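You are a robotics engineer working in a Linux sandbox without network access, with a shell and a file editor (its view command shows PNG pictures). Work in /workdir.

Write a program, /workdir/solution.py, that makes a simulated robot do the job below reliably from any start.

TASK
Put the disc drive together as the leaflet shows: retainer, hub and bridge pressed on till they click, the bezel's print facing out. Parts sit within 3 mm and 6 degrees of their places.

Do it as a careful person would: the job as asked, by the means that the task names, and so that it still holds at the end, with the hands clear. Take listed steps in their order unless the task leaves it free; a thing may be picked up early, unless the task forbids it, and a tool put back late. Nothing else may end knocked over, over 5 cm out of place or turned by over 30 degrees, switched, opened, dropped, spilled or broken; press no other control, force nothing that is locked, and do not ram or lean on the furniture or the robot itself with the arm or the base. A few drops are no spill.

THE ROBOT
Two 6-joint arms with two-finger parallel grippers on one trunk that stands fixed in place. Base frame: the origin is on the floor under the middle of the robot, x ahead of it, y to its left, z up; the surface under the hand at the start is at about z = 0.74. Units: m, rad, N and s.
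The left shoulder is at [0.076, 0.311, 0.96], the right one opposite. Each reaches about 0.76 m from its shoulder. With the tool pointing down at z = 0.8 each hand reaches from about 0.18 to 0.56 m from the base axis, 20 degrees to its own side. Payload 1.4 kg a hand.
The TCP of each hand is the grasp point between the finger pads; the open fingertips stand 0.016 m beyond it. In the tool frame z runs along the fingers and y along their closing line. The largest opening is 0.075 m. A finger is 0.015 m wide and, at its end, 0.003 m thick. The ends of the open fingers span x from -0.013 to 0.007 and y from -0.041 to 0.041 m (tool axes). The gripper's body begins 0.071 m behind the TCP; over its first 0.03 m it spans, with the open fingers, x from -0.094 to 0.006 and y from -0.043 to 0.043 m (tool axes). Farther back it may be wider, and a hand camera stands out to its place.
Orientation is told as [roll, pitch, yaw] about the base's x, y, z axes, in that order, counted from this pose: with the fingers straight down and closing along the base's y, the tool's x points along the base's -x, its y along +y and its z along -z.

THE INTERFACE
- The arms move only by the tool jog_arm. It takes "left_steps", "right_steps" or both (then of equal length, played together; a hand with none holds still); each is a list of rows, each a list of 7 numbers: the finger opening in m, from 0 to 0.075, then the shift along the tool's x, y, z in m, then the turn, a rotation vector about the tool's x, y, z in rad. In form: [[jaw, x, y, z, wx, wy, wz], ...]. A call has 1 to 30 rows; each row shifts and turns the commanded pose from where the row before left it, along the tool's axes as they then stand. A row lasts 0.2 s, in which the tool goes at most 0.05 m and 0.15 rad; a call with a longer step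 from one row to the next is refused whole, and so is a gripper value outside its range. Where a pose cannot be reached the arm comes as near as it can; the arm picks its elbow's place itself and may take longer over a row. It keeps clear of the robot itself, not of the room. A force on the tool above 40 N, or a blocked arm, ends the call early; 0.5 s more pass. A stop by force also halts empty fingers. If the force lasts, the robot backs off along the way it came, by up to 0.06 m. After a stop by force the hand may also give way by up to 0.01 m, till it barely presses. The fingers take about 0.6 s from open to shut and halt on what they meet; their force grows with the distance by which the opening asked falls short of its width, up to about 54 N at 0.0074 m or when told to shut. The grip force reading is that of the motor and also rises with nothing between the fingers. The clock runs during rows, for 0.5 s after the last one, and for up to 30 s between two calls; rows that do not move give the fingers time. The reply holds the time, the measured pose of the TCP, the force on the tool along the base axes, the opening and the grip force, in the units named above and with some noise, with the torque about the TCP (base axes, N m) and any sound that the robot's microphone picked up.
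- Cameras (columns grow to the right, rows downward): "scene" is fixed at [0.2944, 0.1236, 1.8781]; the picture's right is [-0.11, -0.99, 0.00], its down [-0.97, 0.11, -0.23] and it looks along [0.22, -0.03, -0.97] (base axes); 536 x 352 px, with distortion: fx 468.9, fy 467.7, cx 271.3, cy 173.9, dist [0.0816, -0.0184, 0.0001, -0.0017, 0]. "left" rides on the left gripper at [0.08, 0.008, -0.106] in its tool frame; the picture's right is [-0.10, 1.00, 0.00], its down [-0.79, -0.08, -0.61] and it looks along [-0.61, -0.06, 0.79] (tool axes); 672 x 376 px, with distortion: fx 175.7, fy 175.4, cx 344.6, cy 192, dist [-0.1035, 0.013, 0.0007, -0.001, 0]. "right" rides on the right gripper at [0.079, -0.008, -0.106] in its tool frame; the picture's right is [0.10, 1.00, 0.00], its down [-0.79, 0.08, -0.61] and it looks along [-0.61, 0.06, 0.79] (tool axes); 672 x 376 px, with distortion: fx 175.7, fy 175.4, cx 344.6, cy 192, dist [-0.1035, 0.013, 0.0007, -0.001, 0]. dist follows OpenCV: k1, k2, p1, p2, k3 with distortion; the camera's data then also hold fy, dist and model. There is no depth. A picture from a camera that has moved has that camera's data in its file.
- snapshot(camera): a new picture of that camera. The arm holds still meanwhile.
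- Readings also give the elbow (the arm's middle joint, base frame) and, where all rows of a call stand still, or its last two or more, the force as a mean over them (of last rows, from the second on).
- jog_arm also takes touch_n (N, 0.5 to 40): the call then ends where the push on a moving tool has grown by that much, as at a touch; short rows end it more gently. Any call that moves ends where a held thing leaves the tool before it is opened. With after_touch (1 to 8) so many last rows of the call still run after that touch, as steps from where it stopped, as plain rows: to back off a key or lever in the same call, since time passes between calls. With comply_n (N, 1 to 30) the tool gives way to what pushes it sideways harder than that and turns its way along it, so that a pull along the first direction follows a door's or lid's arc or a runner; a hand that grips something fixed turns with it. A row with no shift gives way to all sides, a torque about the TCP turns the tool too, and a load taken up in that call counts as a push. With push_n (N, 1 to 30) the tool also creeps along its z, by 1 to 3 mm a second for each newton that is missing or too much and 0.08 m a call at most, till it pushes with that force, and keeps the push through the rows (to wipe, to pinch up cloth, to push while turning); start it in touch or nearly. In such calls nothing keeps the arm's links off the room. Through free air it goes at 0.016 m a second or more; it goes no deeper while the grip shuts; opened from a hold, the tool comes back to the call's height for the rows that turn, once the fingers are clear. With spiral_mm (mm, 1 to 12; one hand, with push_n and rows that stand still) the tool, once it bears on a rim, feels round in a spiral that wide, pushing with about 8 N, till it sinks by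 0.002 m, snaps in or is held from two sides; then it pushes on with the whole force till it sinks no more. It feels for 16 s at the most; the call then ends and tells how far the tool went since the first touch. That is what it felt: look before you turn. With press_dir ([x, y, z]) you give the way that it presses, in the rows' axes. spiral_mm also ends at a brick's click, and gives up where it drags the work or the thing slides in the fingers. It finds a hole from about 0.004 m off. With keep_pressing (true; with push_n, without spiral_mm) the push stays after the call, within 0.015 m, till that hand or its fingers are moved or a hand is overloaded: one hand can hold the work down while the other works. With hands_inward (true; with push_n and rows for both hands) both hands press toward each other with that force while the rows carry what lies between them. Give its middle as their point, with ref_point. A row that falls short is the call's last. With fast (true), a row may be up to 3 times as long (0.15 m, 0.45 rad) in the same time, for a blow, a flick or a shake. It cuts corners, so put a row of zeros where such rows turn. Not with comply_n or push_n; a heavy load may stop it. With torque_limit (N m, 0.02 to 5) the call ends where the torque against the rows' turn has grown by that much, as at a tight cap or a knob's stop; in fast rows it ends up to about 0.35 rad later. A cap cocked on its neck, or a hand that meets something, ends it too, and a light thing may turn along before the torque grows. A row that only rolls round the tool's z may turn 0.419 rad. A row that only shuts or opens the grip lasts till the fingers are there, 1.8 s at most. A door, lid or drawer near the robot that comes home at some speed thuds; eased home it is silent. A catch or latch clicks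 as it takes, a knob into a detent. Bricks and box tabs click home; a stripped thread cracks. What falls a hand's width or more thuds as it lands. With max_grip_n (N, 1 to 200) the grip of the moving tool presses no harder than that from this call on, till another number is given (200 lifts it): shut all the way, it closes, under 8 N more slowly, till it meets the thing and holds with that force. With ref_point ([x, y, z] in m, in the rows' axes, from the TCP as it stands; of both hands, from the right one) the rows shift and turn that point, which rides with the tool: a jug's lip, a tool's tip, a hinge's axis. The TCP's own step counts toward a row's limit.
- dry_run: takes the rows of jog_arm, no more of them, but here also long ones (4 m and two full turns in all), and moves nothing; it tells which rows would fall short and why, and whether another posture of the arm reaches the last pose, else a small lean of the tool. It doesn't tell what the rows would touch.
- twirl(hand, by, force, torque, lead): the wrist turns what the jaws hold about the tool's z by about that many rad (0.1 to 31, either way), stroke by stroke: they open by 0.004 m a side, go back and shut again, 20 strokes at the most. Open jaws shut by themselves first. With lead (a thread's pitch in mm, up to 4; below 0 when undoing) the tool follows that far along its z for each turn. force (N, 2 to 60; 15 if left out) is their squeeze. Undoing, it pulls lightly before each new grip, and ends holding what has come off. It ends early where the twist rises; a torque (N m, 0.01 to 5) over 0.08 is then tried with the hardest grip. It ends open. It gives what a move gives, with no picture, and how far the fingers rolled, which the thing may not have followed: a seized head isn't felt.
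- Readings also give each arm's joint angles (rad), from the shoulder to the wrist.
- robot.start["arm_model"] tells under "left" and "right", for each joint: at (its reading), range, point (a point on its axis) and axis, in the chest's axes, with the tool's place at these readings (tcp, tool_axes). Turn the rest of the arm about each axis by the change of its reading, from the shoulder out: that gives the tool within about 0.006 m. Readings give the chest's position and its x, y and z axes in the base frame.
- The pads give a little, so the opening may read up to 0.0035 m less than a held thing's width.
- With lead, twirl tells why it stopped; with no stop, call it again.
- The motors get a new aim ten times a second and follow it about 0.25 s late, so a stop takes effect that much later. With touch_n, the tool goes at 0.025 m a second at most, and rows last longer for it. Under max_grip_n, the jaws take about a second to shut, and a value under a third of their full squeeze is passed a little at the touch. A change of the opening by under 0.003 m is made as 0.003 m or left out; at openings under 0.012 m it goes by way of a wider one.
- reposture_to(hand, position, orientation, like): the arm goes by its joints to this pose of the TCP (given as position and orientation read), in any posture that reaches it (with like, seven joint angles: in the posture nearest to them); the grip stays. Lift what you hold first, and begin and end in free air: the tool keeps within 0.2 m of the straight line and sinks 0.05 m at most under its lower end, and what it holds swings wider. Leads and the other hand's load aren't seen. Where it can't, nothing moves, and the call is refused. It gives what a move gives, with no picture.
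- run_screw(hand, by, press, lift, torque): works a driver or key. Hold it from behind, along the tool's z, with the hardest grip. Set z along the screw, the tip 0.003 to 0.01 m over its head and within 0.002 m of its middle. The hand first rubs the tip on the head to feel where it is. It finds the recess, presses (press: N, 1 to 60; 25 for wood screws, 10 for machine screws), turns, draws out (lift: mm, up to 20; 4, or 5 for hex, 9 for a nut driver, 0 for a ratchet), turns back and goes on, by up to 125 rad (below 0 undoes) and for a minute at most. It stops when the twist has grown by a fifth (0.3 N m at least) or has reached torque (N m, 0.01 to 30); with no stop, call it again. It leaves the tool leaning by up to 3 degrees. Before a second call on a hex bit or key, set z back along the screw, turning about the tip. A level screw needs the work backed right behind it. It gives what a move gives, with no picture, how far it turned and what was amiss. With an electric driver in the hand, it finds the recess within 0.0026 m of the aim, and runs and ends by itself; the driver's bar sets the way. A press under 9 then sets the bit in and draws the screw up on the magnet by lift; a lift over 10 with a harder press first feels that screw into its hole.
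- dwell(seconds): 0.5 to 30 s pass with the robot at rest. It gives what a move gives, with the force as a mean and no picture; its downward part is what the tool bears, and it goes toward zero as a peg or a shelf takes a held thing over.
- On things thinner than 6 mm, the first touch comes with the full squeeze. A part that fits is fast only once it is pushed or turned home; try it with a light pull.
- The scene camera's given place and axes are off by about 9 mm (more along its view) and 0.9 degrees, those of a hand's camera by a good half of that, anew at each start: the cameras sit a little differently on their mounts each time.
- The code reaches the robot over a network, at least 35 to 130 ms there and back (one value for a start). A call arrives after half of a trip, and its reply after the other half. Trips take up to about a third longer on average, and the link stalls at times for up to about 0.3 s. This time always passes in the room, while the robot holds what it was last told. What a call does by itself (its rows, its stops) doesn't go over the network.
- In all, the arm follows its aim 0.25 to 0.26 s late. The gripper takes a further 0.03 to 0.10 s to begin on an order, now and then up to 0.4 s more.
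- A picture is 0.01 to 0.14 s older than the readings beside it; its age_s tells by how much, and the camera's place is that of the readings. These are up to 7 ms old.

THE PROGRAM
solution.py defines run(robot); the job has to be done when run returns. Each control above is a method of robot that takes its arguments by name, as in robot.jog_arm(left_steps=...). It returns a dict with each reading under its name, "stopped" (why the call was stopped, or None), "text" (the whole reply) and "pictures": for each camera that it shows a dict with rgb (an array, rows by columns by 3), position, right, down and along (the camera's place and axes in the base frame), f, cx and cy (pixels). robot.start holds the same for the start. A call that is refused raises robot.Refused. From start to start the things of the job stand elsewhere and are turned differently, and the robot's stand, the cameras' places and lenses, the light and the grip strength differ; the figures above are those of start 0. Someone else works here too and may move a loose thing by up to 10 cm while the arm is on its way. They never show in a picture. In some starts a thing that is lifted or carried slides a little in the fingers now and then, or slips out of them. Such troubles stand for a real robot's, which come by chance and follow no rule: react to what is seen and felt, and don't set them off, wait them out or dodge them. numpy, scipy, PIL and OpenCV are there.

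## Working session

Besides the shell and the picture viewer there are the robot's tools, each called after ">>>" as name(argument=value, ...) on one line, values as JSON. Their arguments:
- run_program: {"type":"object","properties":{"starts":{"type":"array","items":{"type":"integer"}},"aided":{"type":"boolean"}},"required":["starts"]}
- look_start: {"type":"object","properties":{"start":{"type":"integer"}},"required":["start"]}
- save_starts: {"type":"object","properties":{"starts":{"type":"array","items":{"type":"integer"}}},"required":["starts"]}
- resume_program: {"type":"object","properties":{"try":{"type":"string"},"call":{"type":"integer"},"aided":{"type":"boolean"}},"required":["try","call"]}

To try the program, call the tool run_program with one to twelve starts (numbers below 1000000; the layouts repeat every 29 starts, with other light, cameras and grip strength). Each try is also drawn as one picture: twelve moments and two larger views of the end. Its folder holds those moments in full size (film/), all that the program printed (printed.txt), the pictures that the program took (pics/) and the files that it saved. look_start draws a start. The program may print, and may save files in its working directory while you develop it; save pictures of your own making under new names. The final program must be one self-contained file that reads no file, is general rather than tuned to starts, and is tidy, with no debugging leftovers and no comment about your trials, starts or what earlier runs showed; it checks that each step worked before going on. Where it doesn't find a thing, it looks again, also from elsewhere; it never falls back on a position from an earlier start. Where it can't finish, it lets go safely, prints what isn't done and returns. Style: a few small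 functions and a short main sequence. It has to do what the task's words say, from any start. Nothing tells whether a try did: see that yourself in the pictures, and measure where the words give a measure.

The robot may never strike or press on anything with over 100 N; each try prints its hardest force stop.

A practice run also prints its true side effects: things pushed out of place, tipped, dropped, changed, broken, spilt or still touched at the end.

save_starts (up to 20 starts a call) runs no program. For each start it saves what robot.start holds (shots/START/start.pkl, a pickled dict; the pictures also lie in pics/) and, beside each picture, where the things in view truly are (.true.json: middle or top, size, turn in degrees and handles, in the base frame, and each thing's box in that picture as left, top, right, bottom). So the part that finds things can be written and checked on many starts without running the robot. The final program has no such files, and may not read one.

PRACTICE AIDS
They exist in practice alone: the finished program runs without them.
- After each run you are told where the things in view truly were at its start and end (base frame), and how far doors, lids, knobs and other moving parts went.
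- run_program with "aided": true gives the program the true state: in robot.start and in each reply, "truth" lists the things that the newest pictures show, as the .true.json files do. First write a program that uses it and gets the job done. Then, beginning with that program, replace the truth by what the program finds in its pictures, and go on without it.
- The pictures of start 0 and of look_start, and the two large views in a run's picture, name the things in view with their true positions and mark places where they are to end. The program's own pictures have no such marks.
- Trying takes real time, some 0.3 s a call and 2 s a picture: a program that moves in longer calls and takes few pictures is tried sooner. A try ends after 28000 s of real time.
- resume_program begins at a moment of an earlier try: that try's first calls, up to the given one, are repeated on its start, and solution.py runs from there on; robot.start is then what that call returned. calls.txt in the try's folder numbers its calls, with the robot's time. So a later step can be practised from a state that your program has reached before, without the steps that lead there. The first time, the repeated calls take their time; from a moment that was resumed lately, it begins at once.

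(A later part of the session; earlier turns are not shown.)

```bash
cd /workdir && sed -n 521,1040p solution.py
```

```text
    def forward(self, q):
        return self.chain(q)[0]

    def jacobian(self, q):
        """How the fingertips shift and turn with each joint."""
        T, axes, pivots = self.chain(q)
        return np.c_[np.cross(axes, apply(T, TIP) - pivots), axes].T

    def inverse(self, goals):
        """Joint angles for one pose or many; out of reach, the elbow comes out stretched just beyond its limit."""
        wrist = np.r_[self.pivots[5, :2], self.pivots[4, 2]]
        motion = goals @ inv(self.home)
        x, y, z = (motion[..., :3, :] @ np.r_[wrist, 1] - self.pivots[0]).T
        swing = np.arctan2(y, x)
        level = (motion[..., 0, :3] + 1j * motion[..., 1, :3]).T * np.exp(-1j * swing)
        pitch, sway = np.arctan2(level[2].real, motion[..., 2, 2]), -np.arcsin(np.clip(level[2].imag, -1, 1))
        foot, upper, fore, hand = np.diff([*self.pivots[:4], wrist], axis=0) @ [1, 0, 1j]
        span = np.hypot(x, y) + 1j * z - foot - hand * np.exp(-1j * pitch)
        bend = (abs(span) ** 2 - abs(upper) ** 2 - abs(fore) ** 2) / (2 * abs(upper * fore))
        stretched = self.limits[ELBOW, 0] - 0.01 - self.zero[ELBOW]
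        elbow = np.maximum(np.angle(fore / upper) + np.arccos(np.clip(bend, -1, 1)), stretched + self.error[ELBOW])
        shoulder = np.angle((upper + fore * np.exp(-1j * elbow)) / span)
        turns = [swing, shoulder, elbow, pitch - shoulder - elbow, sway, np.arctan2(level[0].imag, level[1].imag)]
        return self.zero + np.sign(self.axes.sum(1)) * np.transpose(turns)

    def footing(self, error):
        drift = self.forward(self.usual)[:3, 3] - self.forward(self.usual + error[:6])[:3, 3]
        return pose(self.pivots[0] + drift) @ step(error[6:]) @ pose(-self.pivots[0])

    def true_pose(self, q, error):
        return self.footing(error) @ self.forward(q + error[:6])

    @property
    def tool(self):
        """Where the tool truly is; self.slack is what the latest picture added to the readings."""
        return self.true_pose(self.q, self.error) @ self.slack

    def solve(self, goals):
        """The joint readings at which the tool truly is at a pose, or at each of many."""
        return self.inverse(inv(self.footing(self.error)) @ goals @ inv(self.slack)) - self.error[:6]

    def margin(self, q):
        """How far the joints stay from their limits."""
        return np.minimum(q - self.limits[:, 0], self.limits[:, 1] - q).min(-1)

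    def rows(self, aims):
        poses = [self.forward(q) for q in (self.aim, *aims)]
        return {self.side + '_steps': [[float(self.jaw), *unstep(inv(A) @ B).tolist()] for A, B in zip(poses, poses[1:])]}

    def allows(self, aims):
        """Whether the robot's own body leaves room for these joint aims."""
        return 'fall short' not in self.listen(self.robot.dry_run(**self.rows(aims)))['text']

    def play(self, aims, **options):
        """Send joint aims, one a row."""
        path = [self.aim]
        for q in np.clip(aims, *(self.limits + [-0.045, 0.045]).T):
            way = unstep(inv(self.forward(path[-1])) @ self.forward(q))
            path += list(np.linspace(path[-1], q, int(max(norm(way[:3]) / 0.046, norm(way[3:]) / 0.142)) + 2)[1:])
        for first in range(1, len(path), 30):
            part = path[first:first + 30]
            if not self.allows(part):
                raise Trouble('the arm would meet the robot')
            reply = self.listen(self.robot.jog_arm(**self.rows(part), **options))
            self.read(reply)
            self.aim = self.q if reply['stopped'] else part[-1]
            if reply['stopped']:
                raise Trouble(reply['stopped'])

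    def drag_terms(self, q, signs):
        J = self.jacobian(q)
        return np.hstack([np.diag(v * k) for v in (signs, np.ones(6)) for k in (1, -J[2])] + [np.linalg.inv(J)])

    def aim_for(self, q, signs):
        """The aim that brings the joints to q when they turn in these directions; with zeros, they are unstrained."""
        return q + self.drag_terms(q, np.array(signs)) @ self.drag

    def learn_drag(self, aim, signs):
        H = self.drag_terms(self.q, signs)[signs != 0]
        miss = (aim - self.q)[signs != 0] - H @ self.drag
        S = H @ self.drag_cov @ H.T + (H[:, 24:27] @ H[:, 24:27].T * 0.6 + 7 * np.eye(len(H))) * 1e-6
        K = self.drag_cov @ H.T @ np.linalg.inv(S * max(1, miss @ np.linalg.solve(S, miss) / (2 * len(H) + 1)))
        self.drag = self.drag + K @ miss
        self.drag_cov = self.drag_cov - K @ H @ self.drag_cov + np.diag(DRAG_DRIFT ** 2)

    def follow(self, path):
        """Go along joint positions in free air. The last row takes the strain off, so that nothing creeps on."""
        ways = np.diff([self.q, *path], axis=0).round(6)
        aims = [self.aim_for(q, np.sign(way)) for q, way in zip(path, ways)]
        self.play(np.where(ways.any(0), aims + aims[-1:] * 2 + [self.aim_for(path[-1], np.zeros(6))], self.ease()))
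        self.learn_drag(aims[-1], np.sign(ways[-1]) * (ways[-1] * np.sign(ways.sum(0)) > LEAST_STEP / 4))

    def ease(self):
        """The present aim, less any strain."""
        slack = self.aim_for(self.q, np.zeros(6))
        return np.where(abs(self.aim - slack) < 0.008, self.aim, slack)

    def share(self, way, still):
        """The same motion of the fingertips, as nearly as it goes with some joints left still."""
        J = self.jacobian(self.q + way / 2) * np.array([1, 1, 0.05 if still[SHOULDER] else 1, 0.02, 0.02, 0.1])[:, None]
        return np.linalg.lstsq(J * ~still, J @ way, rcond=1e-9)[0] * ~still

    def glide(self, *goals, pace=0.012):
        """Go along straight lines through poses nearby."""
        poses = [self.tool]
        for goal in goals:
            way = unstep(inv(poses[-1]) @ goal)
            n = int(max(norm(way[:3]) / pace, norm(way[3:]) / 0.1)) + 1
            poses += [poses[-1] @ step(way * (i + 1) / n) for i in range(n)]
        path = self.solve(poses[1:])
        if self.margin(path[-1]) < -0.02:
            raise Trouble('out of reach')
        still = abs(path - self.q).max(0) < LEAST_STEP
        self.follow([self.q + self.share(q - self.q, still) for q in path])

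    def travel(self, goal):
        """Go by the joints to a pose, the fingertips never below the straight line."""
        end = self.solve(goal)
        if self.margin(end) < -0.02:
            raise Trouble('out of reach')
        speed = self.jacobian((self.q + end) / 2) @ (end - self.q)
        n = int(max(norm(speed[:3]) / 0.035, norm(speed[3:]) / 0.13)) + 1
        height = lambda q: apply(self.forward(q), TIP)[2]
        path = []
        for t in np.r_[np.arange(0.5, n), n] / n:
            q = self.q + t * (end - self.q)
            sag = (1 - t) * height(self.q) + t * height(end) - height(q)
            q[SHOULDER] += max(sag, 0) / min(self.jacobian(q)[2, SHOULDER], -0.1)
            path.append(q)
        self.follow(path)

    def grip(self, jaw, strained=False, **options):
        self.jaw = min(jaw, WIDE)
        for _ in range(2):
            with contextlib.suppress(Trouble):
                return self.play([self.aim if strained else self.ease()] * (3 if jaw else 8), **options)


# ---------------------------------------------------------------- maps of the table

GRAIN = 2 * MM
CELLS = np.dstack([*np.mgrid[0.15:0.87:GRAIN, -0.56:0.56:GRAIN], np.full((360, 560), TABLE)])
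LEVELS = np.r_[4:60:4, 120] * MM
BARE, MAT = np.full(3, 0.6), np.array([0.25, 0.37, 0.31])


def cell_of(points):
    index = np.clip((points[..., :2] - CELLS[0, 0, :2]) / GRAIN + 0.5, 0, np.subtract(CELLS.shape[:2], 1))
    return np.int32(index[..., 0]), np.int32(index[..., 1])


def disc(radius):
    return cv2.getStructuringElement(cv2.MORPH_ELLIPSE, (2 * round(radius / GRAIN) + 1,) * 2)


def from_above(view, height=0.0, things=()):
    """A picture laid onto a level plane over the table, and how well it shows each cell."""
    Q = apply(inv(view.pose) @ up(height), CELLS)
    seen, sight = view.colours(Q, view.among(things))
    sharpness = (view.pose[2, 3] - TABLE) * 0.09 / norm(Q, axis=2) ** 3
    return seen, cv2.erode(np.uint8(sight), disc(4 * MM)) * np.clip(sharpness - 0.15, 0, 1)


def white_balance(view):
    seen, weight = from_above(view)
    return BARE / np.median(seen[(weight > 0) & (abs(CELLS[..., :2] - [0.31, 0]) < [0.06, 0.2]).all(2)], axis=0)


def blend(layers, feature, doubt):
    """The weighted mean of a feature of pictures seen from above."""
    total = sum(np.atleast_3d(feature(seen)) * weight[..., None] for seen, weight in layers)
    return np.float32(total / (doubt + sum(weight for _, weight in layers))[..., None])


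def patches(mask, least):
    """The outlines of the patches in a map that are larger than some area."""
    mask = cv2.morphologyEx(np.uint8(mask), cv2.MORPH_OPEN, disc(4 * MM))
    outlines = cv2.findContours(mask, cv2.RETR_EXTERNAL, cv2.CHAIN_APPROX_SIMPLE)[0]
    return [outline for outline in outlines if cv2.contourArea(outline) * GRAIN ** 2 > least]


def gap_to(mask):
    return np.minimum(cv2.distanceTransform(np.uint8(mask == 0), cv2.DIST_L2, 5) * GRAIN - GRAIN / 2, 1)


class Table:
    """Where other people's things stand to either side, and where the mat's rim runs."""

    def __init__(self, views=(), things=()):
        self.taken, self.rim = np.zeros((2, *CELLS.shape[:2]), np.uint8)
        if views:
            layers = [from_above(view, 0, things) for view in views]
            match = lambda seen: np.maximum(likeness(seen, BARE, 0.09), likeness(seen, MAT, 0.09))
            foreign = blend(layers, lambda seen: match(seen) < 0.35, 0.01)[..., 0] > 0.7
            green = blend(layers, lambda seen: likeness(seen, MAT, 0.07) > 0.6, 0.01)[..., 0] > 0.5
            cv2.fillPoly(self.taken, patches(foreign & (CELLS[..., 0] < 0.78), 0.006), 1)
            cv2.polylines(self.rim, [cv2.convexHull(outline) for outline in patches(green, 0.01)], True, 1)
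            for side in self.taken[:, 200::-1], self.taken[:, -200:]:
                np.maximum.accumulate(side, axis=1, out=side)

    def sides(self):
        return self.taken | self.taken.any(0)

    def room(self):
        """How far each cell is from where nothing should be put down."""
        beside = ~self.rim.any(0) & (abs(CELLS[..., 1]) > 0.15)
        return np.min([gap_to(self.sides()) - 0.04, 1.5 * gap_to(self.rim), gap_to(beside)], axis=0)


class Relief:
    """The heights of what stands on the table, as distance maps layer by layer."""

    def __init__(self, things, taken=0):
        heights = np.zeros(CELLS.shape[:2], np.float32)
        for hull in sorted((apply(T, hull) for shape, T in things for hull in shape.hulls), key=lambda h: h[:, 2].max()):
            cv2.fillConvexPoly(heights, cv2.convexHull(np.c_[cell_of(hull)[::-1]]), hull[:, 2].max() - TABLE)
        self.gaps = np.dstack([gap_to((heights > level - 2 * MM) | taken) for level in LEVELS])

    def clearance(self, points):
        above = np.maximum(points[..., 2:] - TABLE - LEVELS, 0)
        return np.hypot(np.maximum(self.gaps[cell_of(points)], 0), above).min(-1)


# ---------------------------------------------------------------- both arms, their cameras and the frame

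PLAY = np.array([3, 3, 4, 5, 5, 4]) * 1e-3


class Cell:
    """Keeps the frame's pose and both arms' reading errors in one Kalman filter."""

    def __init__(self, robot, start):
        self.robot = robot
        self.arms = [Arm(robot, side, start) for side in ('left', 'right')]
        sigma = [0.015, 0.02, 0.02, 0.05, 0.04, 0.03] + [0.005] * 3 + [0.008] * 3
        self.cov = np.diag(np.square(sigma * 2 + [0] * 6))
        self.frame, self.parts, self.table = frame_part(), leaflet(), Table()
        self.rng, self.whim = np.random.default_rng(0), 0.0
        for arm in self.arms:
            picture = start['pictures'][arm.side]
            axes = np.transpose([picture[k] for k in ('right', 'down', 'along')])
            arm.mount = inv(arm.forward(arm.q)) @ pose(picture['position'], Rotation.from_matrix(axes).as_matrix())
            view = View(picture)
            view.pose = arm.mount
            T, quality, _ = locate(view, gripper_shape(arm.width, arm.mirror), np.eye(4),
                                   adjoint(arm.mount) @ spread(3, 6, 0.0055, 0.0055), tries=12, good=0.6)
            arm.mount = inv(T) @ arm.mount

    def scene(self, but=None):
        """Shape and pose of everything that is known."""
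        for arm in self.arms:
            if arm.held:
                arm.held.pose = arm.tool @ arm.held.in_hand
        for part in self.parts:
            if part.in_frame is not None:
                part.pose = self.frame.pose @ part.in_frame
        return [(p.shape, p.pose) for p in [self.frame, *self.parts] if p is not but and p.pose is not None]

    def unmounted(self):
        return [part for part in self.parts if part.in_frame is None]

    def loose(self):
        return [part for part in self.unmounted() if part.pose is not None]

    def relief(self, but=None):
        return Relief(self.scene(but), self.table.taken)

    def jostle(self):
        """The frame may have been pushed a little."""
        self.cov[24:, 24:] += spread(1.5, 0.05, 0.0005, 0.012) ** 2

    def frame_moved(self, by):
        self.frame.pose = flat(*self.frame.pose[:2, 3], TABLE, yaw_of(self.frame.pose))
        self.cov[24:] = self.cov[:, 24:] = 0
        self.cov[24:, 24:] = spread(by, 0.5, 0.004, by / 150) ** 2

    def look(self, arm, track=False):
        reply = arm.listen(self.robot.snapshot(camera=arm.side))
        view = View(reply['pictures'][arm.side], arm.gain)
        view.arm, view.q, arm.slack = arm, arm.q, np.eye(4)
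        view.hand = [(shape, inv(arm.mount)) for shape in (gripper_shape(arm.width, arm.mirror), PALM)]
        view.pose = arm.tool @ arm.mount
        view.quality = track and self.track(view)
        arm.slack = inv(arm.tool) @ view.pose @ inv(arm.mount)
        return view

    def track(self, view, guess=None):
        """Fit the frame in a picture and learn from it."""
        arm = view.arm
        own = slice(0, 12) if arm is self.arms[0] else slice(12, 24)
        view.pose = arm.true_pose(view.q, arm.error) @ arm.mount
        seen = lambda error: inv(arm.true_pose(view.q, error) @ arm.mount) @ self.frame.pose
        expect = inv(seen(arm.error))
        H = np.c_[np.zeros((6, 24)), np.eye(6)]
        H[:, own] = np.transpose([unstep(expect @ seen(arm.error + 1e-5 * e)) * 1e5 for e in np.eye(12)])
        loose = H[:, own][:, :6] * PLAY
        S = H @ self.cov @ H.T + loose @ loose.T + spread(0.5, 0.5, 0.002, 0.002) ** 2
        guess, others, fits = self.frame.pose if guess is None else guess, self.scene(but=self.frame), []
        for width in (1.5, 5):
            if not fits or fits[0][1] < 0.45:
                fits.append(locate(view, FRAME, guess, np.linalg.cholesky(S) * width, others, tries=3))
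        T, quality, cov = fits[-1] if fits[-1][1] > fits[0][1] + 0.08 else fits[0]
        if quality < (0.3 if arm.held else 0.42):
            return 0
        miss, in_camera = unstep(inv(self.frame.pose) @ T), inv(view.pose) @ T
        S = S + 4 * cov
        odd = miss @ np.linalg.solve(S, miss)
        K = self.cov @ H.T @ np.linalg.inv(S * max(1, odd / 15))
        change, self.cov = K @ miss, self.cov - K @ H @ self.cov
        for i, each in enumerate(self.arms):
            each.error = each.error + change[12 * i:12 * i + 12]
        self.frame.pose = self.frame.pose @ step(change[24:])
        view.pose = self.frame.pose @ inv(in_camera)
        return quality


# ---------------------------------------------------------------- choosing grasps and places

PITCHES = -np.arange(19) / 20
BENCH = flat(0.345, 0, TABLE, -np.pi / 2)  # here both hands reach the frame with their fingers upright


@dataclass(eq=False)
class Grasp:
    arm: Arm
    hold: Hold
    tool: np.ndarray  # the tool's pose in the part's axes
    opening: float
    cost: float
    lean: float = 0
    skew: float = 0


def hold_pose(hold, yaw, pitch, lean=0):
    """Tool pose and opening with the lowest corner of the fingertips at the hold's height and the pads around it."""
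    x = (8 * min(1, -pitch / 0.5) - 1.5) * MM
    tool = up((5.3 * MM - x) * np.sin(-pitch)) @ pose(R=turn((0, pitch, 0)) @ DOWN) @ pose((-x, 0, -TIP[2]))
    opening = min((hold.width + hold.gape) * MM, WIDE)
    slope = pose((0, 12 * MM * np.sin(lean), (opening / 2 + 3 * MM) * abs(np.sin(lean))), turn((lean, 0, 0)))
    return flat(*np.array(hold.point) * MM, yaw) @ slope @ tool, opening


def strain(arm, tools):
    """How awkward each tool pose is: near the joints' limits, the trunk or the table."""
    q = arm.solve(tools)
    margin = np.minimum(arm.margin(q), arm.margin(arm.solve(up(0.03) @ tools)))
    camera, rail, palm = ((tools @ [x, 0, z, 1]).T for x, z in ((0.085, -0.112), (-0.08, -0.085), (-0.026, -0.071)))
    excess = [0.15 - margin, (1.2 - q[:, ELBOW]) / 2, 6 * (0.75 - q[:, ELBOW]), q[:, ELBOW] - 2.45,
              10 * (0.21 - np.minimum(camera[0], rail[0])), 50 * (0.232 - palm[0]), 10 * (TABLE + 0.035 - camera[2])]
    cost = 4 * np.maximum(excess, 0).sum(0) + 0.15 * abs(q[:, 5])
    return np.where((margin > 0.02) & (camera[2] > TABLE + 0.015), cost, np.inf)


def crowding(relief, arm, tool, opening, floor=0):
    """How near the hand comes to things, leaving out what is well below some floor."""
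    points = np.maximum(apply(tool, hand_points(opening, arm.mirror)), (-1, -1, floor))
    near = np.exp(-relief.clearance(points) / 0.004)
    return 3 * near.max() + 30 * near.mean()


def grasps(cell, part, holds, pitches):
    """The ways to take a part, the best first."""
    relief, rim, foreign, found = cell.relief(but=part), gap_to(cell.table.rim), gap_to(1 - cell.table.taken), []
    for hold, arm in itertools.product(holds, cell.arms):
        ways = np.array(list(itertools.product(hold.yaws, pitches, hold.leans if pitches is PITCHES else [0])))
        tools, openings = zip(*(hold_pose(hold, *way) for way in ways))
        costs = strain(arm, part.pose @ tools) + 1.5 * norm(ways[:, 1:] * [1, 2], axis=1) + 0.5 * (hold is not holds[0])
        costs += 3 * np.maximum(abs(ways[:, 2]) - 0.6, 0) + cell.whim * (cell.rng.random(len(costs)) + cell.rng.random()) / 2
        for i in np.flatnonzero(np.isfinite(costs)):
            tool = part.pose @ tools[i]
            tips = apply(tool, TIP + np.outer((-0.5, 0.5), (0, openings[i], 0)))
            hand = apply(tool, hand_points(openings[i], arm.mirror))
            cost = costs[i] + crowding(relief, arm, tool, openings[i]) + 0.3 * np.exp(-rim[cell_of(tips)] / 0.006).sum()
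            cost += 400 * foreign[cell_of(hand[hand[:, 2] < TABLE + LEVELS[-1]])].max(initial=0)
            skew = np.arctan(np.tan(ways[i, 0])) * (hold.yaws is ASKEW)
            found.append(Grasp(arm, hold, tools[i], openings[i], cost + 3 * abs(skew), ways[i, 2], skew))
    return sorted(found, key=lambda grasp: grasp.cost)


def seats(part):
    """The poses in the frame's axes in which a part may end."""
    return np.array([flat(*np.array(part.seat) * MM, yaw) for yaw in (ACROSS[:part.turns] or ROUND)])


def seating_costs(relief, frame, part, arm, tool):
    """How awkward each seat is for a hand that holds the part like this."""
    tools = frame @ seats(part) @ tool
    floor, opening = apply(tools[0], TIP)[2] + 12 * MM, (part.holds[0].width + 10) * MM
    tight = np.array([crowding(relief, arm, tool, opening, floor) for tool in tools])
    return 2 * strain(arm, tools) + 2 * (tight - tight.min())


def plan_seating(cell, part):
    """Cost, grasp and seat of the best way to carry a part straight to its seat with the fingers nearly upright."""
    relief, plans = cell.relief(but=part), [(np.inf, None, None)]
    for pitch in PITCHES[:5]:
        found = grasps(cell, part, part.holds[:1], [pitch])
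        for arm in cell.arms:
            for grasp in [g for g in found if g.arm is arm][:2 if part.turns else 1]:
                costs = seating_costs(relief, cell.frame.pose, part, arm, grasp.tool)
                plans.append((grasp.cost + costs.min(), grasp, seats(part)[costs.argmin()]))
    return min(plans, key=lambda plan: plan[0])


def free_places(cell, part):
    """Poses on the table with room around them, and how unhandy each is for seating the part later."""
    draws = cell.rng.uniform([0.26, -0.4, -np.pi], [0.55, 0.4, np.pi], (6000, 3))
    places, relief = np.array([flat(x, y, TABLE, yaw) for x, y, yaw in draws]), Relief([*cell.scene(), (FRAME, BENCH)])
    room = np.minimum(cell.table.room(), relief.gaps[..., 0])
    room = np.array([room[cell_of(apply(place, part.shape.skin[:300]))].min() for place in places])
    places, room, handy = places[room > 0.008], room[room > 0.008], np.inf
    for arm, yaw in itertools.product(cell.arms, part.holds[0].yaws[::1 if part.turns else 4]):
        tool = hold_pose(part.holds[0], yaw, 0)[0]
        handy = np.minimum(handy, strain(arm, places @ tool) + seating_costs(relief, BENCH, part, arm, tool).min())
    x, y = places[:, :2, 3].T
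    return places, np.minimum(handy, 4 + 10 * abs(y)) + 8 * np.exp(-room / 0.01) + 15 * np.maximum(0.33 - x, 0)


def best_place(relief, arm, tool, places, costs):
    """Cost and pose of the best of some places to put a part that is held like this."""
    costs = costs + strain(arm, places @ tool)
    options = [(costs[i] + crowding(relief, arm, places[i] @ tool, 0.05), places[i]) for i in np.argsort(costs)[:12]]
    return min(options, key=lambda option: option[0], default=(np.inf, None))


def plan_shift(cell, part, places, costs):
    """The best grasp for carrying a part to one of the places."""
    found, relief = grasps(cell, part, part.holds, PITCHES), cell.relief(but=part)
    plans = [(g.cost + best_place(relief, g.arm, g.tool, places, costs)[0], g) for g in found[:8] + found[8:240:6]]
    cost, grasp = min(plans, key=lambda plan: plan[0], default=(np.inf, None))
    if not np.isfinite(cost):
        raise Trouble(f'the {part.name} is out of reach')
    return grasp


def in_the_way(cell, part, grasp):
    """The loose parts that the hand would touch."""
    hand = apply(part.pose @ grasp.tool, hand_points(grasp.opening, grasp.arm.mirror))
    return [other for other in cell.loose()
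            if other is not part and Relief([(other.shape, other.pose)]).clearance(hand).min() < 2 * MM]


# ---------------------------------------------------------------- careful moves

SAFE, HIGH = TABLE + 0.08, TABLE + 0.165


def raised(arm, tool, height):
    """A pose above the tool's with the fingertips at that height, drawn back and leant as far as the reach needs."""
    tip = apply(tool, TIP)
    out = unit((tip - arm.pivots[0]) * [1, 1, 0])
    top = np.r_[tip[:2], height]
    ways = sorted(itertools.product(np.arange(0, 0.2, 0.005), np.arange(0, 0.5, 0.05)), key=lambda w: w[0] + 0.3 * w[1])
    for back, lean in ways:
        T = pose(top - back * out, turn(lean * np.cross(out, (0, 0, 1)))) @ pose(-tip) @ tool
        if arm.margin(arm.solve(T)) > 0.04:
            return T
    raise Trouble('out of reach')


def rise(arm, height=SAFE):
    now = apply(arm.tool, TIP)[2]
    if now < height - 0.01:
        arm.glide(raised(arm, arm.tool, min(now + 0.028, height)), raised(arm, arm.tool, height))


def go_over(cell, arm, tool, height=SAFE):
    """Send the other hand aside and go above a pose, high enough to clear what lies on the way."""
    for other in cell.arms:
        if other is not arm and not other.held:
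            park(other)
    relief, load = cell.relief(but=arm.held), hand_points(0.05, arm.mirror)
    if arm.held:
        load = np.r_[load, apply(arm.held.in_hand, arm.held.shape.points[::5])]
    for level in np.arange(height, HIGH + 0.11, 0.02):
        start = raised(arm, arm.tool, max(level, apply(arm.tool, TIP)[2]))
        path = np.linspace(arm.solve(start), arm.solve(raised(arm, tool, level)), 20)
        if min(relief.clearance(apply(arm.true_pose(q, arm.error), load)).min() for q in path) > 0.02:
            break
    rise(arm, level)
    arm.travel(raised(arm, tool, level))


def park(arm):
    aside = flat(0.26, 0.42 * arm.mirror, HIGH + 0.02, 0.3 * arm.mirror) @ pose(R=DOWN)
    if norm(arm.tool[:3, 3] - aside[:3, 3]) > 0.05:
        rise(arm, HIGH)
        arm.travel(aside)


def line_up(arm, measure, tolerance, span, hover=0.0):
    """Bring the tool to where a turn of the shoulder alone lowers it onto the measured goal; returns how far."""
    for attempt in range(16):
        way = arm.solve(measure()) - arm.q
        J = arm.jacobian(arm.q)
        way = arm.share(way, (abs(way) < 2 * LEAST_STEP) & [True, False, True, False, False, False])
        height, gap = -J[2, SHOULDER] * way[SHOULDER], -J[2] @ way
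        way[SHOULDER] = 0
        off = J @ way
        level = abs(height - hover) < max(3 * MM, -J[2, SHOULDER] * LEAST_STEP[SHOULDER])
        if level and max(norm(off[:2]) + span * abs(off[5]), abs(off[2]) / 2) < tolerance * (1 + attempt / 8):
            return height
        if gap < hover - 4.5 * MM:
            way, height, level = 0 * way, gap, False
        way[SHOULDER] = 0 if level else (hover - height) / J[2, SHOULDER]
        arm.follow([arm.q + way * (abs(way) >= LEAST_STEP)])
    raise Trouble('the hand does not settle')


def sink(arm, depth):
    """Lower the tool by the shoulder alone, the wrist ready to give way; returns how far it fell short."""
    start, way = arm.q, np.zeros(6)
    drop = -arm.jacobian(start)[2]
    way[SHOULDER] = depth / drop[SHOULDER]
    signs = [0, 1, 0, -0.4, 0, 0]
    aim = np.where(signs, arm.aim_for(start + way, signs), arm.ease())
    arm.play([aim - way * t for t in (0.75, 0.5, 0.25, 0, 0)])
    short = depth - drop @ (arm.q - start)
    return short
```

```bash
cd /workdir && sed -n 1041,1566p solution.py
```

```text
def touch_down(arm, height):
    """Sink until something bears the hand."""
    for depth in (height + 6 * MM, 8 * MM, 8 * MM):
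        if sink(arm, depth) > 4.5 * MM:
            return
    raise Trouble('the hand met nothing')


def slide(arm, goal):
    """Move the fingertips along the table; the shoulder goes first and keeps them down."""
    end = arm.solve(goal)
    signs = np.sign(end - arm.q)
    signs[SHOULDER] = 1.3
    first, aim = arm.ease(), arm.aim_for(end, signs)
    first[SHOULDER] = aim[SHOULDER]
    arm.play([*np.linspace(first, aim, 7), aim])


def press(arm, force):
    """Push straight down with about that force."""
    way = -force * arm.jacobian(arm.q)[2] / STIFFNESS
    aim = arm.aim_for(arm.q + way, np.sign(way) * [0, 1, 1, 0, 0, 0])
    with contextlib.suppress(Trouble):
        arm.play([*np.linspace(arm.ease(), aim, 6)[1:], aim, aim])
    arm.play([(arm.aim + arm.ease()) / 2, arm.ease()])


# ---------------------------------------------------------------- taking, seating and putting down

def tip_height(arm):
    """The height of the fingertips' lowest corner."""
    half = arm.width / 2 + 1.5 * MM
    return apply(arm.tool, list(itertools.product((-6.9 * MM, 5.3 * MM), (-half, half), TIP[2:])))[:, 2].min()


def squared(in_hand, grasp):
    """What the closing pads make of a part's pose in the hand."""
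    closing = in_hand[:3, :3] @ turn((0, 0, -grasp.skew)) @ unit(grasp.tool[:3, 1] * [1, 1, 0])
    axis = np.cross(closing, (0, 1, 0))
    middle = apply(in_hand, np.add(grasp.hold.point, (0, 0, 0 if grasp.lean else 5)) * MM)
    return pose(middle * [1, 0, 1], turn(unit(axis) * np.arcsin(norm(axis)))) @ pose(-middle) @ in_hand


class Target:
    """Follows the point where a part is to be held. A picture tells its bearing, a touch its height."""

    def __init__(self, cell, part, grasp):
        self.cell, self.part, self.grasp = cell, part, grasp
        self.point, self.eye = np.array(grasp.hold.point) * MM, None
        self.cov, self.touched = np.zeros((3, 3)), False

    def learn(self, miss, noise, yaw):
        gain = self.cov @ np.linalg.inv(self.cov + noise)
        self.part.pose = flat(*apply(self.part.pose, self.point) + gain @ miss, yaw) @ pose(-self.point)
        self.cov = self.cov - gain @ self.cov

    def sight(self, height=0.0):
        """Take a picture; returns the tool's goal, that much higher."""
        part, view = self.part, self.cell.look(self.grasp.arm)
        eye = view.pose[:3, 3]
        drift = 6 if self.eye is None else 0.025 * norm(eye - self.eye) / MM
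        self.cov, self.eye = self.cov + np.diag(np.hypot(0.4, [drift, drift, drift / 3]) * MM) ** 2, eye
        middle = np.r_[self.point[:2], part.shape.hulls[0][:, 2].max()]
        ray = unit(middle - apply(inv(part.pose), eye))
        B = part.spread(1.2 + drift, 1.2 + drift, 0.008, 0.015 + drift / 200)
        B[:3, :3] -= drift * MM * np.outer(ray, ray)
        T, quality, _ = locate(view, part.shape, part.pose, B, self.cell.scene(but=part), tries=3)
        if quality < 0.19 and drift < 6:
            self.eye = None
            return self.sight(height)
        if quality < 0.19:
            raise Trouble(f'the {part.name} is not where it was')
        ray = unit(apply(T, middle) - eye)
        self.learn(apply(T - part.pose, middle), (0.4 * MM) ** 2 * np.eye(3) + 0.01 * np.outer(ray, ray), yaw_of(T))
        return up(height) @ part.pose @ self.grasp.tool

    def touch(self):
        miss = tip_height(self.grasp.arm) - apply(self.part.pose, self.point)[2]
        if abs(miss) > 8.5 * MM:
            raise Trouble(f'the fingers land on the {self.part.name}')
        if miss < 2 * MM or not self.touched:
            self.learn(np.array([0, 0, miss]), np.diag([1, 1, 0.1 * MM]) ** 2, yaw_of(self.part.pose))
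        self.touched = True


def reach_for(cell, part, grasp):
    """Bring the open fingers around a part. Leaning fingers land short and slide in, lest they topple it."""
    arm, target = grasp.arm, Target(cell, part, grasp)
    clear = part.shape.corners[:, 2].max() - target.point[2] + 10 * MM
    short = pose(-15 * MM * bool(grasp.lean) * grasp.tool[1, 2] * part.pose[:3, 1])
    arm.jaw = grasp.opening
    go_over(cell, arm, part.pose @ grasp.tool, max(SAFE, apply(part.pose, target.point)[2] + clear + 0.04))
    arm.glide(short @ target.sight(clear), pace=0.02)
    line_up(arm, lambda: short @ target.sight(clear), 3 * MM, 0.03)
    arm.glide(short @ part.pose @ grasp.tool @ up(-8 * MM))
    if not grasp.hold.rests:
        line_up(arm, target.sight, 1.5 * MM, 0.02)
        return
    for attempt in range(4):
        touch_down(arm, line_up(arm, lambda: short @ target.sight(), 1.2 * MM, 0.02, hover=7 * MM))
        target.touch()
        if grasp.lean:
            slide(arm, target.sight())
        off = apply(inv(arm.tool) @ target.sight(), TIP) - TIP
        if norm(off * [1, 0.6, 1]) < (2.7 + 0.7 * attempt + 2 * (grasp.hold.yaws is not ROUND)) * MM:
            return
    raise Trouble(f'the fingers do not get around the {part.name}')


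def take(cell, part, grasp):
    """Grip a part. Leaning fingers close slowly, so that they stay down on the table and tip the part between them."""
    arm = grasp.arm
    reach_for(cell, part, grasp)
    tool = arm.tool
    if grasp.lean:
        sink(arm, grasp.opening / 2 * abs(np.sin(grasp.lean)))
        for jaw in np.arange(grasp.opening, 0.012, -0.006)[1:]:
            arm.grip(jaw, strained=True)
    arm.grip(0, strained=bool(grasp.lean), max_grip_n=45 if part.turns or part.clicks else 25)
    part.gripped = part.in_hand = squared(inv(arm.tool if grasp.lean else tool) @ part.pose, grasp)
    if not -4 < arm.width / MM - grasp.hold.width < 3 + 15 * abs(grasp.lean):
        raise Trouble('the fingers missed the ' + part.name)
    arm.held = part


def check_hold(cell, arm, view):
    """Measure where the part sits between the fingers."""
    part = arm.held
    if arm.width < 4 * MM:
        raise Trouble(f'the {part.name} slipped out')
    snug = part.spread(2, 0.3, 0.02, 0.02) if part.turns else part.spread(1.5, 0.01, 1e-4, 0)
    slid = adjoint(inv(part.gripped)) @ np.diag([1.5 * MM, 0.5 * MM, 6 * MM, 0.01, 0.1 if part.turns else 0.01, 0.01])
    (T, score), (elsewhere, rival) = (examine(view, part.shape, arm.tool @ part.gripped, B, cell.scene(but=part), 2)
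                                      for B in (snug, slid))
    if rival > 1.4 * score + 0.03:
        T, part.gripped = elsewhere, inv(arm.tool) @ elsewhere
    T = on_hole(view, T, part.hole)
    part.in_hand = inv(arm.tool) @ T


def seat_part(cell, arm, seat):
    """Thread the held part onto its seat. Where it lands on top instead, that tells its distance from the camera."""
    part, clicks = arm.held, arm.clicks
    entry = lambda height=0: cell.frame.pose @ seat @ up(part.depth * MM + height) @ inv(part.in_hand)
    sunk = lambda: (entry() - arm.tool)[2, 3]

    def measure():
        view = cell.look(arm, track=True)
        if not view.quality:
            raise Trouble('the frame is out of sight')
        check_hold(cell, arm, view)
        return entry()

    go_over(cell, arm, entry(), max(SAFE, apply(entry(0.03), TIP)[2]))
    arm.glide(up(7 * MM) @ measure())
    felt = part.in_hand[2, 3]
    for attempt in range(10):
        aside = pose(np.r_[cell.rng.normal(0, 0.7 * MM, 2), 0] * (attempt > 2))
        tolerance, span = (0.6 * MM, part.radius) if part.turns else (0.4 * MM, 0)
        height = line_up(arm, lambda: aside @ measure(), tolerance, span, hover=5 * MM)
        if sink(arm, height + 7 * MM) > 3 * MM:
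            sink(arm, 8 * MM)
        cell.jostle()
        measure()
        if sunk() > 3 * MM:
            return push_home(arm, measure, clicks)
        ray = (part.in_hand - arm.mount)[:3, 3]
        amended = pose(ray * sunk() / (arm.tool[2, :3] @ ray)) @ part.in_hand
        if sunk() < -4.5 * MM or abs(amended[2, 3] - felt) > 7 * MM:
            break
        part.gripped = part.in_hand = amended
    raise Trouble(f'the {part.name} does not go on')


def push_home(arm, measure, clicks):
    """Slide the held part down to its stop and press it there; measure() gives the tool's pose at the entry."""
    part = arm.held
    left = lambda: (arm.tool - measure())[2, 3] + part.depth * MM
    for _ in range(3):
        home = up(-part.depth * MM) @ measure()
        if (arm.tool - home)[2, 3] < (5 if part.clicks else 3) * MM:
            break
        arm.glide(home, pace=0.005)
    for force in (10, 16, 23, 29) if part.clicks else (3,):
        press(arm, force)
        if arm.clicks > clicks:
            break
    if arm.clicks == clicks and abs(left()) > (3.5 if part.holds[0].rests else 5.5) * MM:
        raise Trouble(f'the {part.name} does not go home')


def let_go(cell, arm, by):
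    cell.scene()
    arm.held = None
    arm.grip(min(arm.width + by, 0.075))
    rise(arm, max(SAFE, apply(arm.tool, TIP)[2] + 0.04))


def put_down(cell, arm, places, costs):
    part = arm.held
    cost, place = best_place(cell.relief(but=part), arm, inv(part.in_hand), places, costs)
    if not np.isfinite(cost):
        raise Trouble(f'there is no room for the {part.name}')
    go_over(cell, arm, place @ inv(part.in_hand), max(SAFE, apply(place @ inv(part.in_hand), TIP)[2] + 0.06))
    check_hold(cell, arm, cell.look(arm))
    tool = place @ inv(part.in_hand)
    arm.glide(up(8 * MM) @ tool)
    touch_down(arm, (arm.tool - tool)[2, 3])
    let_go(cell, arm, 16 * MM)
    part.pose = flat(*part.pose[:2, 3], TABLE, yaw_of(part.pose))


# ---------------------------------------------------------------- finding the parts

SEEN = 0.12  # the least score of a part that counts as found
LOOKOUTS = np.array([(0.36, 0.08, 0, -0.4), (0.6, 0.09, -0.7, -0.35), (0.48, 0.19, -0.2, -0.2),
                     (0.62, 0.3, -0.6, 0), (0.36, 0.3, 0, 0)])  # x, y, pitch and yaw of the left hand


def edge_directions(seen):
    """Each cell's edge direction as a double angle, saturating with the contrast."""
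    gx, gy = np.gradient(np.sqrt(seen), axis=(0, 1))
    xx, yy, xy = (gx * gx).sum(2), (gy * gy).sum(2), (gx * gy).sum(2)
    return np.dstack([xx - yy, 2 * xy]) / (xx + yy + 0.02 ** 2)[..., None]


def templates(corners, yaw):
    """Filters for the edge directions and for the inside of a convex outline."""
    size = int(norm(corners[:, :2], axis=1).max() / GRAIN) + 4
    outline = cv2.convexHull(np.int32(16 * (apply(flat(0, 0, 0, yaw), corners)[:, 1::-1] / GRAIN + size)))
    mask = cv2.fillConvexPoly(np.zeros((2 * size + 1,) * 2, np.float32), outline, 1, shift=4)
    slope = np.dstack(np.gradient(cv2.GaussianBlur(mask, (0, 0), 0.7))).reshape(-1, 2)
    edge = ((slope @ [1, 1j]) ** 2 * rarity(unit(slope), norm(slope, axis=1))).reshape(mask.shape)
    return edge.real / abs(edge).sum(), edge.imag / abs(edge).sum(), mask / mask.sum()


def candidates(views, part, things, count, allowed=1):
    """The poses at which the outline and colour of a part's main solid match the pictures best."""
    corners, paint, yaws = part.shape.hulls[0], part.shape.solids[0][3], np.arange(0, np.pi, 0.05) if part.turns else [0]
    layers = [from_above(view, corners[:, 2].max(), things) for view in views]
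    features = blend(layers, lambda seen: np.dstack([edge_directions(seen), likeness(seen, paint, 0.12)]), 0.1)
    scores = []
    for yaw in yaws:
        a, b, colour = (cv2.filter2D(features[..., i], -1, kernel, borderType=cv2.BORDER_CONSTANT)
                        for i, kernel in enumerate(templates(corners, yaw)))
        scores.append((a + b) * (0.1 + colour) * allowed)
    best, which = np.max(scores, 0), np.argmax(scores, 0)
    for _ in range(count):
        at = np.unravel_index(best.argmax(), best.shape)
        yield flat(*CELLS[at], yaws[which[at]])
        cv2.circle(best, (int(at[1]), int(at[0])), int(abs(corners).max() / GRAIN / 2) + 3, 0, -1)


def stands_out(views, shape, T, things, axis):
    """How much the pictures change at both ends, or both sides, of a long part; the edge of a mat or a sheet runs on."""
    way = np.eye(3)[axis]
    reach = shape.corners[:, axis].max() + (np.r_[-7:-2, 4:9] if axis else np.r_[-12:-3:2, 4:13:2]) * MM
    points = shape.skin[:200] * (1 - way) + np.outer(np.r_[reach, -reach], way)[:, None]
    change, total = 50, 100
    for view in views:
        Q = apply(inv(view.pose) @ T, points)
        seen, sight = view.colours(Q, view.among([(shape, T)]))
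        sight &= view.colours(2 * Q, view.among(things))[1]
        d = np.diff(np.log(seen.reshape(2, 2, 5, -1, 3).mean(2) + 0.05), axis=1)[:, 0]
        weight = sight.reshape(2, 10, -1).all(1) / norm(Q.mean((0, 1))) ** 2
        change += (weight * -np.expm1(-0.5 * ((d.mean(2) / 0.12) ** 2 + d.var(2) / 0.015 ** 2))).sum(1)
        total += weight.sum(1)
    return min(change / total)


def rate(views, part, guess, things):
    """How surely a part lies near a guess, going by all pictures, and its pose there."""
    fits = []
    for view in views:
        weight = resemblance(view, part.shape, guess, things)[1]
        if weight > 0.15:
            T, score = examine(view, part.shape, guess, part.spread(2.5, 0.01, 1e-4, 0.02), things)
            fits.append((weight, score, unstep(inv(guess) @ T)))
    if not fits:
        return 0.0, guess
    weights, scores, ways = map(np.array, zip(*fits))
    way = np.average(ways, axis=0, weights=weights * scores ** 2 + 1e-9)
    score, T = weights @ scores / (weights.sum() + 0.2), guess @ step(way * [1, 1, 0, 0, 0, 1])
    if part.shape in STANCES and score > SEEN:
        score *= min(stands_out(views, part.shape, T, things, axis) for axis in (0, 1))
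    return score, T


def blue_mark(views, T, things):
    """Above zero if the bezel's mark is seen where this pose has it, below if it is seen to be missing."""
    z, x = np.mgrid[3:20, 36:61]
    votes = 0.0
    for view in views:
        eye = apply(inv(T), view.pose[:3, 3]) - [0.048, 0, 0.011]
        seen, sight = view.colours(apply(inv(view.pose) @ T, np.dstack([x, 0 * x - 5, z]) * MM), view.among(things))
        size = -eye[1] / (eye @ eye)
        if sight.mean() > 0.9 and size > 0:
            blue = cv2.blur(np.log((seen[..., 2] + 0.05) / (seen[..., :2].max(2) + 0.05)), (7, 3)).max()
            votes += size ** 2 * np.clip(blue - 0.07, -0.08, 0.12)
    return votes


def find_frame(cell, views):
    """Search the table for the frame, and set both arms' readings right by it."""
    frame, fits = cell.frame, []
    guesses = [guess @ flat(0, 0, 0, yaw) for guess in candidates(views, frame, [], 3) for yaw in ACROSS]
    for guess in guesses + [frame.pose] * (frame.pose is not None):
        mounted = [(part.shape, guess @ part.in_frame) for part in cell.parts if part.in_frame is not None]
        for view in sorted(views, key=lambda view: resemblance(view, FRAME, guess, [])[1])[-4:]:
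            fits.append((*locate(view, FRAME, guess, spread(8, 8, 0.05, 0.06), mounted, tries=3)[:2], view))
    *_, (_, second, _), (T, _, best) = sorted(fits, key=lambda fit: fit[1])
    if second < 0.45:
        raise Trouble('the frame is not to be seen')
    frame.pose = T
    cell.frame_moved(30)
    cell.track(best, T)
    for view in views:
        if view is not best:
            view.quality = cell.track(view)
    for view in views:
        view.pose = view.arm.true_pose(view.q, view.arm.error) @ view.arm.mount


def covers(part, T):
    """Whether a place lies within a part's outline."""
    return part.pose is not None and (abs(inv(part.pose) @ T)[:2, 3] < part.shape.corners.max(0)[:2] + 4 * MM).all()


def claim_places(cell, views, kinds):
    """Give each part of these kinds the likeliest place that no other part has a better claim to."""
    things, allowed, claims = cell.scene(), 1 - cv2.erode(cell.table.sides(), disc(0.01)), []
    for kind in kinds:
        for guess in candidates(views, kind, things, 12 if kind.turns else 8, allowed):
            ways = ACROSS if kind.shape in (DECK, BEZEL) else [0]
            claims += [(*rate(views, kind, guess @ flat(0, 0, 0, yaw), things), kind) for yaw in ways]
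    for score, T, kind in sorted(claims, key=lambda claim: -claim[0]):
        part = next((part for part in cell.parts if part.name == kind.name and part.pose is None), None)
        if part and score > SEEN and not any(covers(other, T) for other in cell.loose()):
            part.pose, part.shape, part.holds = T, kind.shape, kind.holds


def find_parts(cell, views):
    """Find the loose parts; the bezel, which looks much like the table, comes last."""
    *others, bezel = cell.unmounted()
    for part in *others, bezel:
        part.pose = None
    cell.table = Table(views, cell.scene())
    claim_places(cell, views, {part.name: part for part in others}.values())
    for left, right in itertools.combinations(cell.loose(), 2):
        if left.name == right.name and left.pose[1, 3] < right.pose[1, 3]:
            left.pose, right.pose = right.pose, left.pose
    claim_places(cell, views, [replace(bezel, shape=shape, holds=holds) for shape, holds in STANCES.items()])
    if bezel.pose is not None and bezel.shape is BEZEL:
        ways = [bezel.pose @ flat(0, 0, 0, yaw) for yaw in ACROSS]
        bezel.pose = max(ways, key=lambda T: blue_mark(views, T, cell.scene(but=bezel)))


def survey(cell):
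    """Look over the table with both hands; after a setback, from other places."""
    views = []
    for arm in cell.arms:
        for x, y, pitch, yaw in LOOKOUTS - min(cell.whim, 1) * cell.rng.uniform(0, [0.08, 0.05, 0.1, 0.2], LOOKOUTS.shape):
            tips = flat(x, y * arm.mirror, HIGH, yaw * arm.mirror)
            go_over(cell, arm, tips @ pose(R=turn((0, pitch, 0)) @ DOWN) @ pose(-TIP), HIGH)
            if np.isscalar(arm.gain):
                arm.gain = white_balance(cell.look(arm))
            views.append(cell.look(arm))
    find_frame(cell, views)
    find_parts(cell, views)


# ---------------------------------------------------------------- standing a toppled bezel up

MEETING = TABLE + 0.12
FLIPS = [up(14 * MM) @ np.diag([x, y, x * y, 1]) @ up(-14 * MM) for x in (1, -1) for y in (1, -1)]


def plan_meeting(cell, giver, taker, in_hand):
    """A place in the air where one hand holds the bezel upright, and the other hand's lookout and grasp."""
    draws = cell.rng.uniform([0.3, -0.2, -np.pi], [0.55, 0.2, np.pi], (3000, 3))
    places, hold = np.array([flat(x, y, MEETING, yaw) for x, y, yaw in draws]), Hold((0, 0, 3), 10, ACROSS, False, gape=26)
    leeway = itertools.product((up(0.1), pose(R=turn((0.1, 0, 0))), pose(R=turn((-0.1, 0, 0)))), (0, -0.06))
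    giving = sum(strain(giver, places @ T @ inv(in_hand) @ up(back)) for T, back in leeway) / 2
    aside, plans = pose((0, 0.09 * np.sign(in_hand[2, 1]), 0)), []
    room = np.minimum(*(gap_to(cell.table.sides())[cell_of(T[:, :3, 3])] for T in (places, places @ aside)))
    giving += 100 * np.maximum(0.11 - room, 0)
    for yaw, pitch in itertools.product(ACROSS, PITCHES[::3]):
        tool, opening = hold_pose(hold, yaw, pitch)
        costs = giving + sum(strain(taker, places @ T @ tool) for T in (aside, up(0), up(0.04))) - pitch
        place = places[costs.argmin()]
        plans.append((place, place @ aside @ tool, Grasp(taker, hold, tool, opening, costs.min())))
    return min(plans, key=lambda plan: plan[2].cost)


def present(cell, giver, taker, in_hand):
    """Hold the bezel up before the other hand's camera; returns that hand's grasp and how the bezel is flipped."""
    place, lookout, grasp = plan_meeting(cell, giver, taker, in_hand)
    for arm, tool in (giver, place @ inv(in_hand)), (taker, lookout):
        go_over(cell, arm, tool, HIGH + 0.03)
        arm.glide(tool)
    view, own = cell.look(taker), cell.look(giver)
    T, quality, _ = locate(view, BEZEL, place, np.diag([10 * MM, 3 * MM, 3 * MM, 0.05, 0.04, 0.03]), tries=12)
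    votes = [blue_mark([view], T @ flip, []) + blue_mark([own], giver.tool @ in_hand @ flip, []) for flip in FLIPS]
    if quality < 0.25 or max(votes) < max(0, sorted(votes)[-2] + 0.1):
        raise Trouble('the print on the bezel is not to be seen')
    giver.glide(place @ inv(T) @ giver.tool)
    return place, grasp, FLIPS[np.argmax(votes)]


def stand_up(cell, giver):
    """Roll the bezel upright in the air and hand it over; returns the arm that holds it then."""
    part, taker = giver.held, next(arm for arm in cell.arms if arm is not giver)
    giver.held, in_hand = replace(part), part.in_hand @ LYING
    part.shape, part.holds, part.pose = BEZEL, STANCES[BEZEL], None
    for _ in range(3):
        place, grasp, flip = present(cell, giver, taker, in_hand)
        if flip is FLIPS[0]:
            part.pose = place
            take(cell, part, grasp)
            giver.held = None
            giver.grip(0.05)
            giver.glide(giver.tool @ up(-0.05))
            park(taker)
            return taker
        in_hand = in_hand @ flip
    raise Trouble('the bezel does not come upright')


# ---------------------------------------------------------------- the job

def shift(cell, part):
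    """Carry the frame to the bench or a part to a handy place; what is in the hand's way goes first."""
    places = (np.array([BENCH]), np.zeros(1)) if part is cell.frame else free_places(cell, part)
    grasp = plan_shift(cell, part, *places)
    for part in in_the_way(cell, part, grasp)[:1]:
        places = free_places(cell, part)
        grasp = plan_shift(cell, part, *places)
    take(cell, part, grasp)
    put_down(cell, grasp.arm, *places)
    if part is cell.frame:
        cell.frame_moved(6)
        if not cell.look(grasp.arm, track=True).quality:
            raise Trouble('the frame is not where it was put')


def on_bench(part):
    return (abs(apply(inv(BENCH) @ part.pose, part.shape.points)[:, :2]) < [0.095, 0.127]).all(1).any()


def mount(cell, part):
    """Bring the frame and the part within easy reach if they are not, then seat the part."""
    shifts = 0
    for _ in range(20):
        off = unstep(inv(BENCH) @ cell.frame.pose)
        if norm(off[:2]) > 0.03 or abs(off[5]) > 0.2:
            shift(cell, next(filter(on_bench, cell.loose()), cell.frame))
            continue
        cost, grasp, seat = plan_seating(cell, part)
        if cost > 2 + cell.whim + shifts:
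            shift(cell, part)
            shifts += 1
            continue
        take(cell, part, grasp)
        if part.shape is TOPPLED:
            put_down(cell, stand_up(cell, grasp.arm), *free_places(cell, part))
            continue
        seat_part(cell, grasp.arm, seat)
        let_go(cell, grasp.arm, 10 * MM)
        return check_seat(cell, grasp.arm, part, seat)
    raise Trouble(f'the {part.name} cannot be brought to its seat')


def check_seat(cell, arm, part, seat):
    """A part counts as mounted once it is seen on its seat with the hand off."""
    cell.jostle()
    view = cell.look(arm, track=True)
    goal = cell.frame.pose @ seat
    T, score = examine(view, part.shape, goal, part.spread(1.5, 0.5, 0.02, 0.02), cell.scene(but=part))
    if score < 0.08 or norm((T - goal)[:3, 3]) > (3.5 if view.quality else 7) * MM:
        raise Trouble(f'the {part.name} is not on its seat')
    part.in_frame = seat
    if part.shape is BRIDGE:
        cell.frame.holds = [Hold((x, 6, 43), 38, ACROSS, False) for x in (-45, 45)]


def recover(cell):
    """Put down what is still held, and get both hands open and up."""
    for arm in cell.arms:
        if arm.held and arm.width > 4 * MM:
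            with contextlib.suppress(Trouble):
                put_down(cell, arm, *free_places(cell, arm.held))
        if arm.held or apply(arm.tool, TIP)[2] < SAFE - 0.01:
            let_go(cell, arm, 16 * MM * (arm.jaw == 0))


def persist(cell, part):
    """Mount a part. After a setback, look afresh and try it a little differently."""
    for setbacks in range(8):
        cell.whim = min(0.5 * setbacks, 2)
        try:
            if setbacks or part.pose is None:
                recover(cell)
                survey(cell)
            for other in cell.unmounted():
                if other.pose is None and (other is part or not setbacks and part is cell.parts[0]):
                    raise Trouble(f'the {other.name} is not to be seen')
            if part.in_frame is None:
                mount(cell, part)
            return True
        except Trouble as trouble:
            print(f'{part.name}: {trouble}')
    return False


def run(robot):
    cell = Cell(robot, robot.start)
    for part in cell.parts:
        if not persist(cell, part):
            print('Not done:', ', '.join(part.name for part in cell.unmounted()))
            break
    with contextlib.suppress(Trouble):
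        recover(cell)
        for arm in cell.arms:
            park(arm)
```

```bash
cd /workdir && grep -n "short = depth" -A3 src/h_move.py; grep -n "T, quality, _ = locate(view, gripper_shape" -A4 src/f_cell.py; grep -n "view.quality = cell.track" -B2 -A3 src/j_find.py; grep -n "Refused" src/*.py; grep -n "def play" -A22 src/d_arm.py; cat ed.py
```

```text
77:    short = depth - drop @ (arm.q - start)
78-    log('  sink', depth * 1e3, 'short', short * 1e3, (arm.q - start) * 1e3)  # DEV
79-    return short
80-
22:            T, quality, _ = locate(view, gripper_shape(arm.width, arm.mirror), np.eye(4),
23-                                   adjoint(arm.mount) @ spread(3, 6, 0.0055, 0.0055), tries=12, good=0.6)
24-            arm.mount = inv(T) @ arm.mount
25-            log('mount', arm.side, quality, unstep(T) * 1e3)  # DEV
26-
111-    for view in views:
112-        if view is not best:
113:            view.quality = cell.track(view)
114-    for view in views:
115-        view.pose = view.arm.true_pose(view.q, view.arm.error) @ view.arm.mount
116-
109:    def play(self, aims, **options):
110-        """Send joint aims, one a row."""
111-        path = [self.aim]
112-        for q in np.clip(aims, *(self.limits + [-0.045, 0.045]).T):
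113-            way = unstep(inv(self.forward(path[-1])) @ self.forward(q))
114-            path += list(np.linspace(path[-1], q, int(max(norm(way[:3]) / 0.046, norm(way[3:]) / 0.142)) + 2)[1:])
115-        for first in range(1, len(path), 30):
116-            part = path[first:first + 30]
117-            if not self.allows(part):
118-                raise Trouble('the arm would meet the robot')
119-            reply = self.listen(self.robot.jog_arm(**self.rows(part), **options))
120-            self.read(reply)
121-            self.aim = self.q if reply['stopped'] else part[-1]
122-            heard(self, reply, part)  # DEV
123-            if reply['stopped']:
124-                raise Trouble(reply['stopped'])
125-
126-    def drag_terms(self, q, signs):
127-        J = self.jacobian(q)
128-        return np.hstack([np.diag(v * k) for v in (signs, np.ones(6)) for k in (1, -J[2])] + [np.linalg.inv(J)])
129-
130-    def aim_for(self, q, signs):
131-        """The aim that brings the joints to q when they turn in these directions; with zeros, they are unstrained."""
def sub(f,*pairs):
    s=open(f).read()
    for a,b in pairs:
        assert a in s,(f,a);s=s.replace(a,b)
    open(f,'w').write(s)
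def between(f,a,b,new):
    s=open(f).read();i=s.index(a);j=s.index(b,i) if b else len(s);open(f,'w').write(s[:i]+new+s[j:])
```

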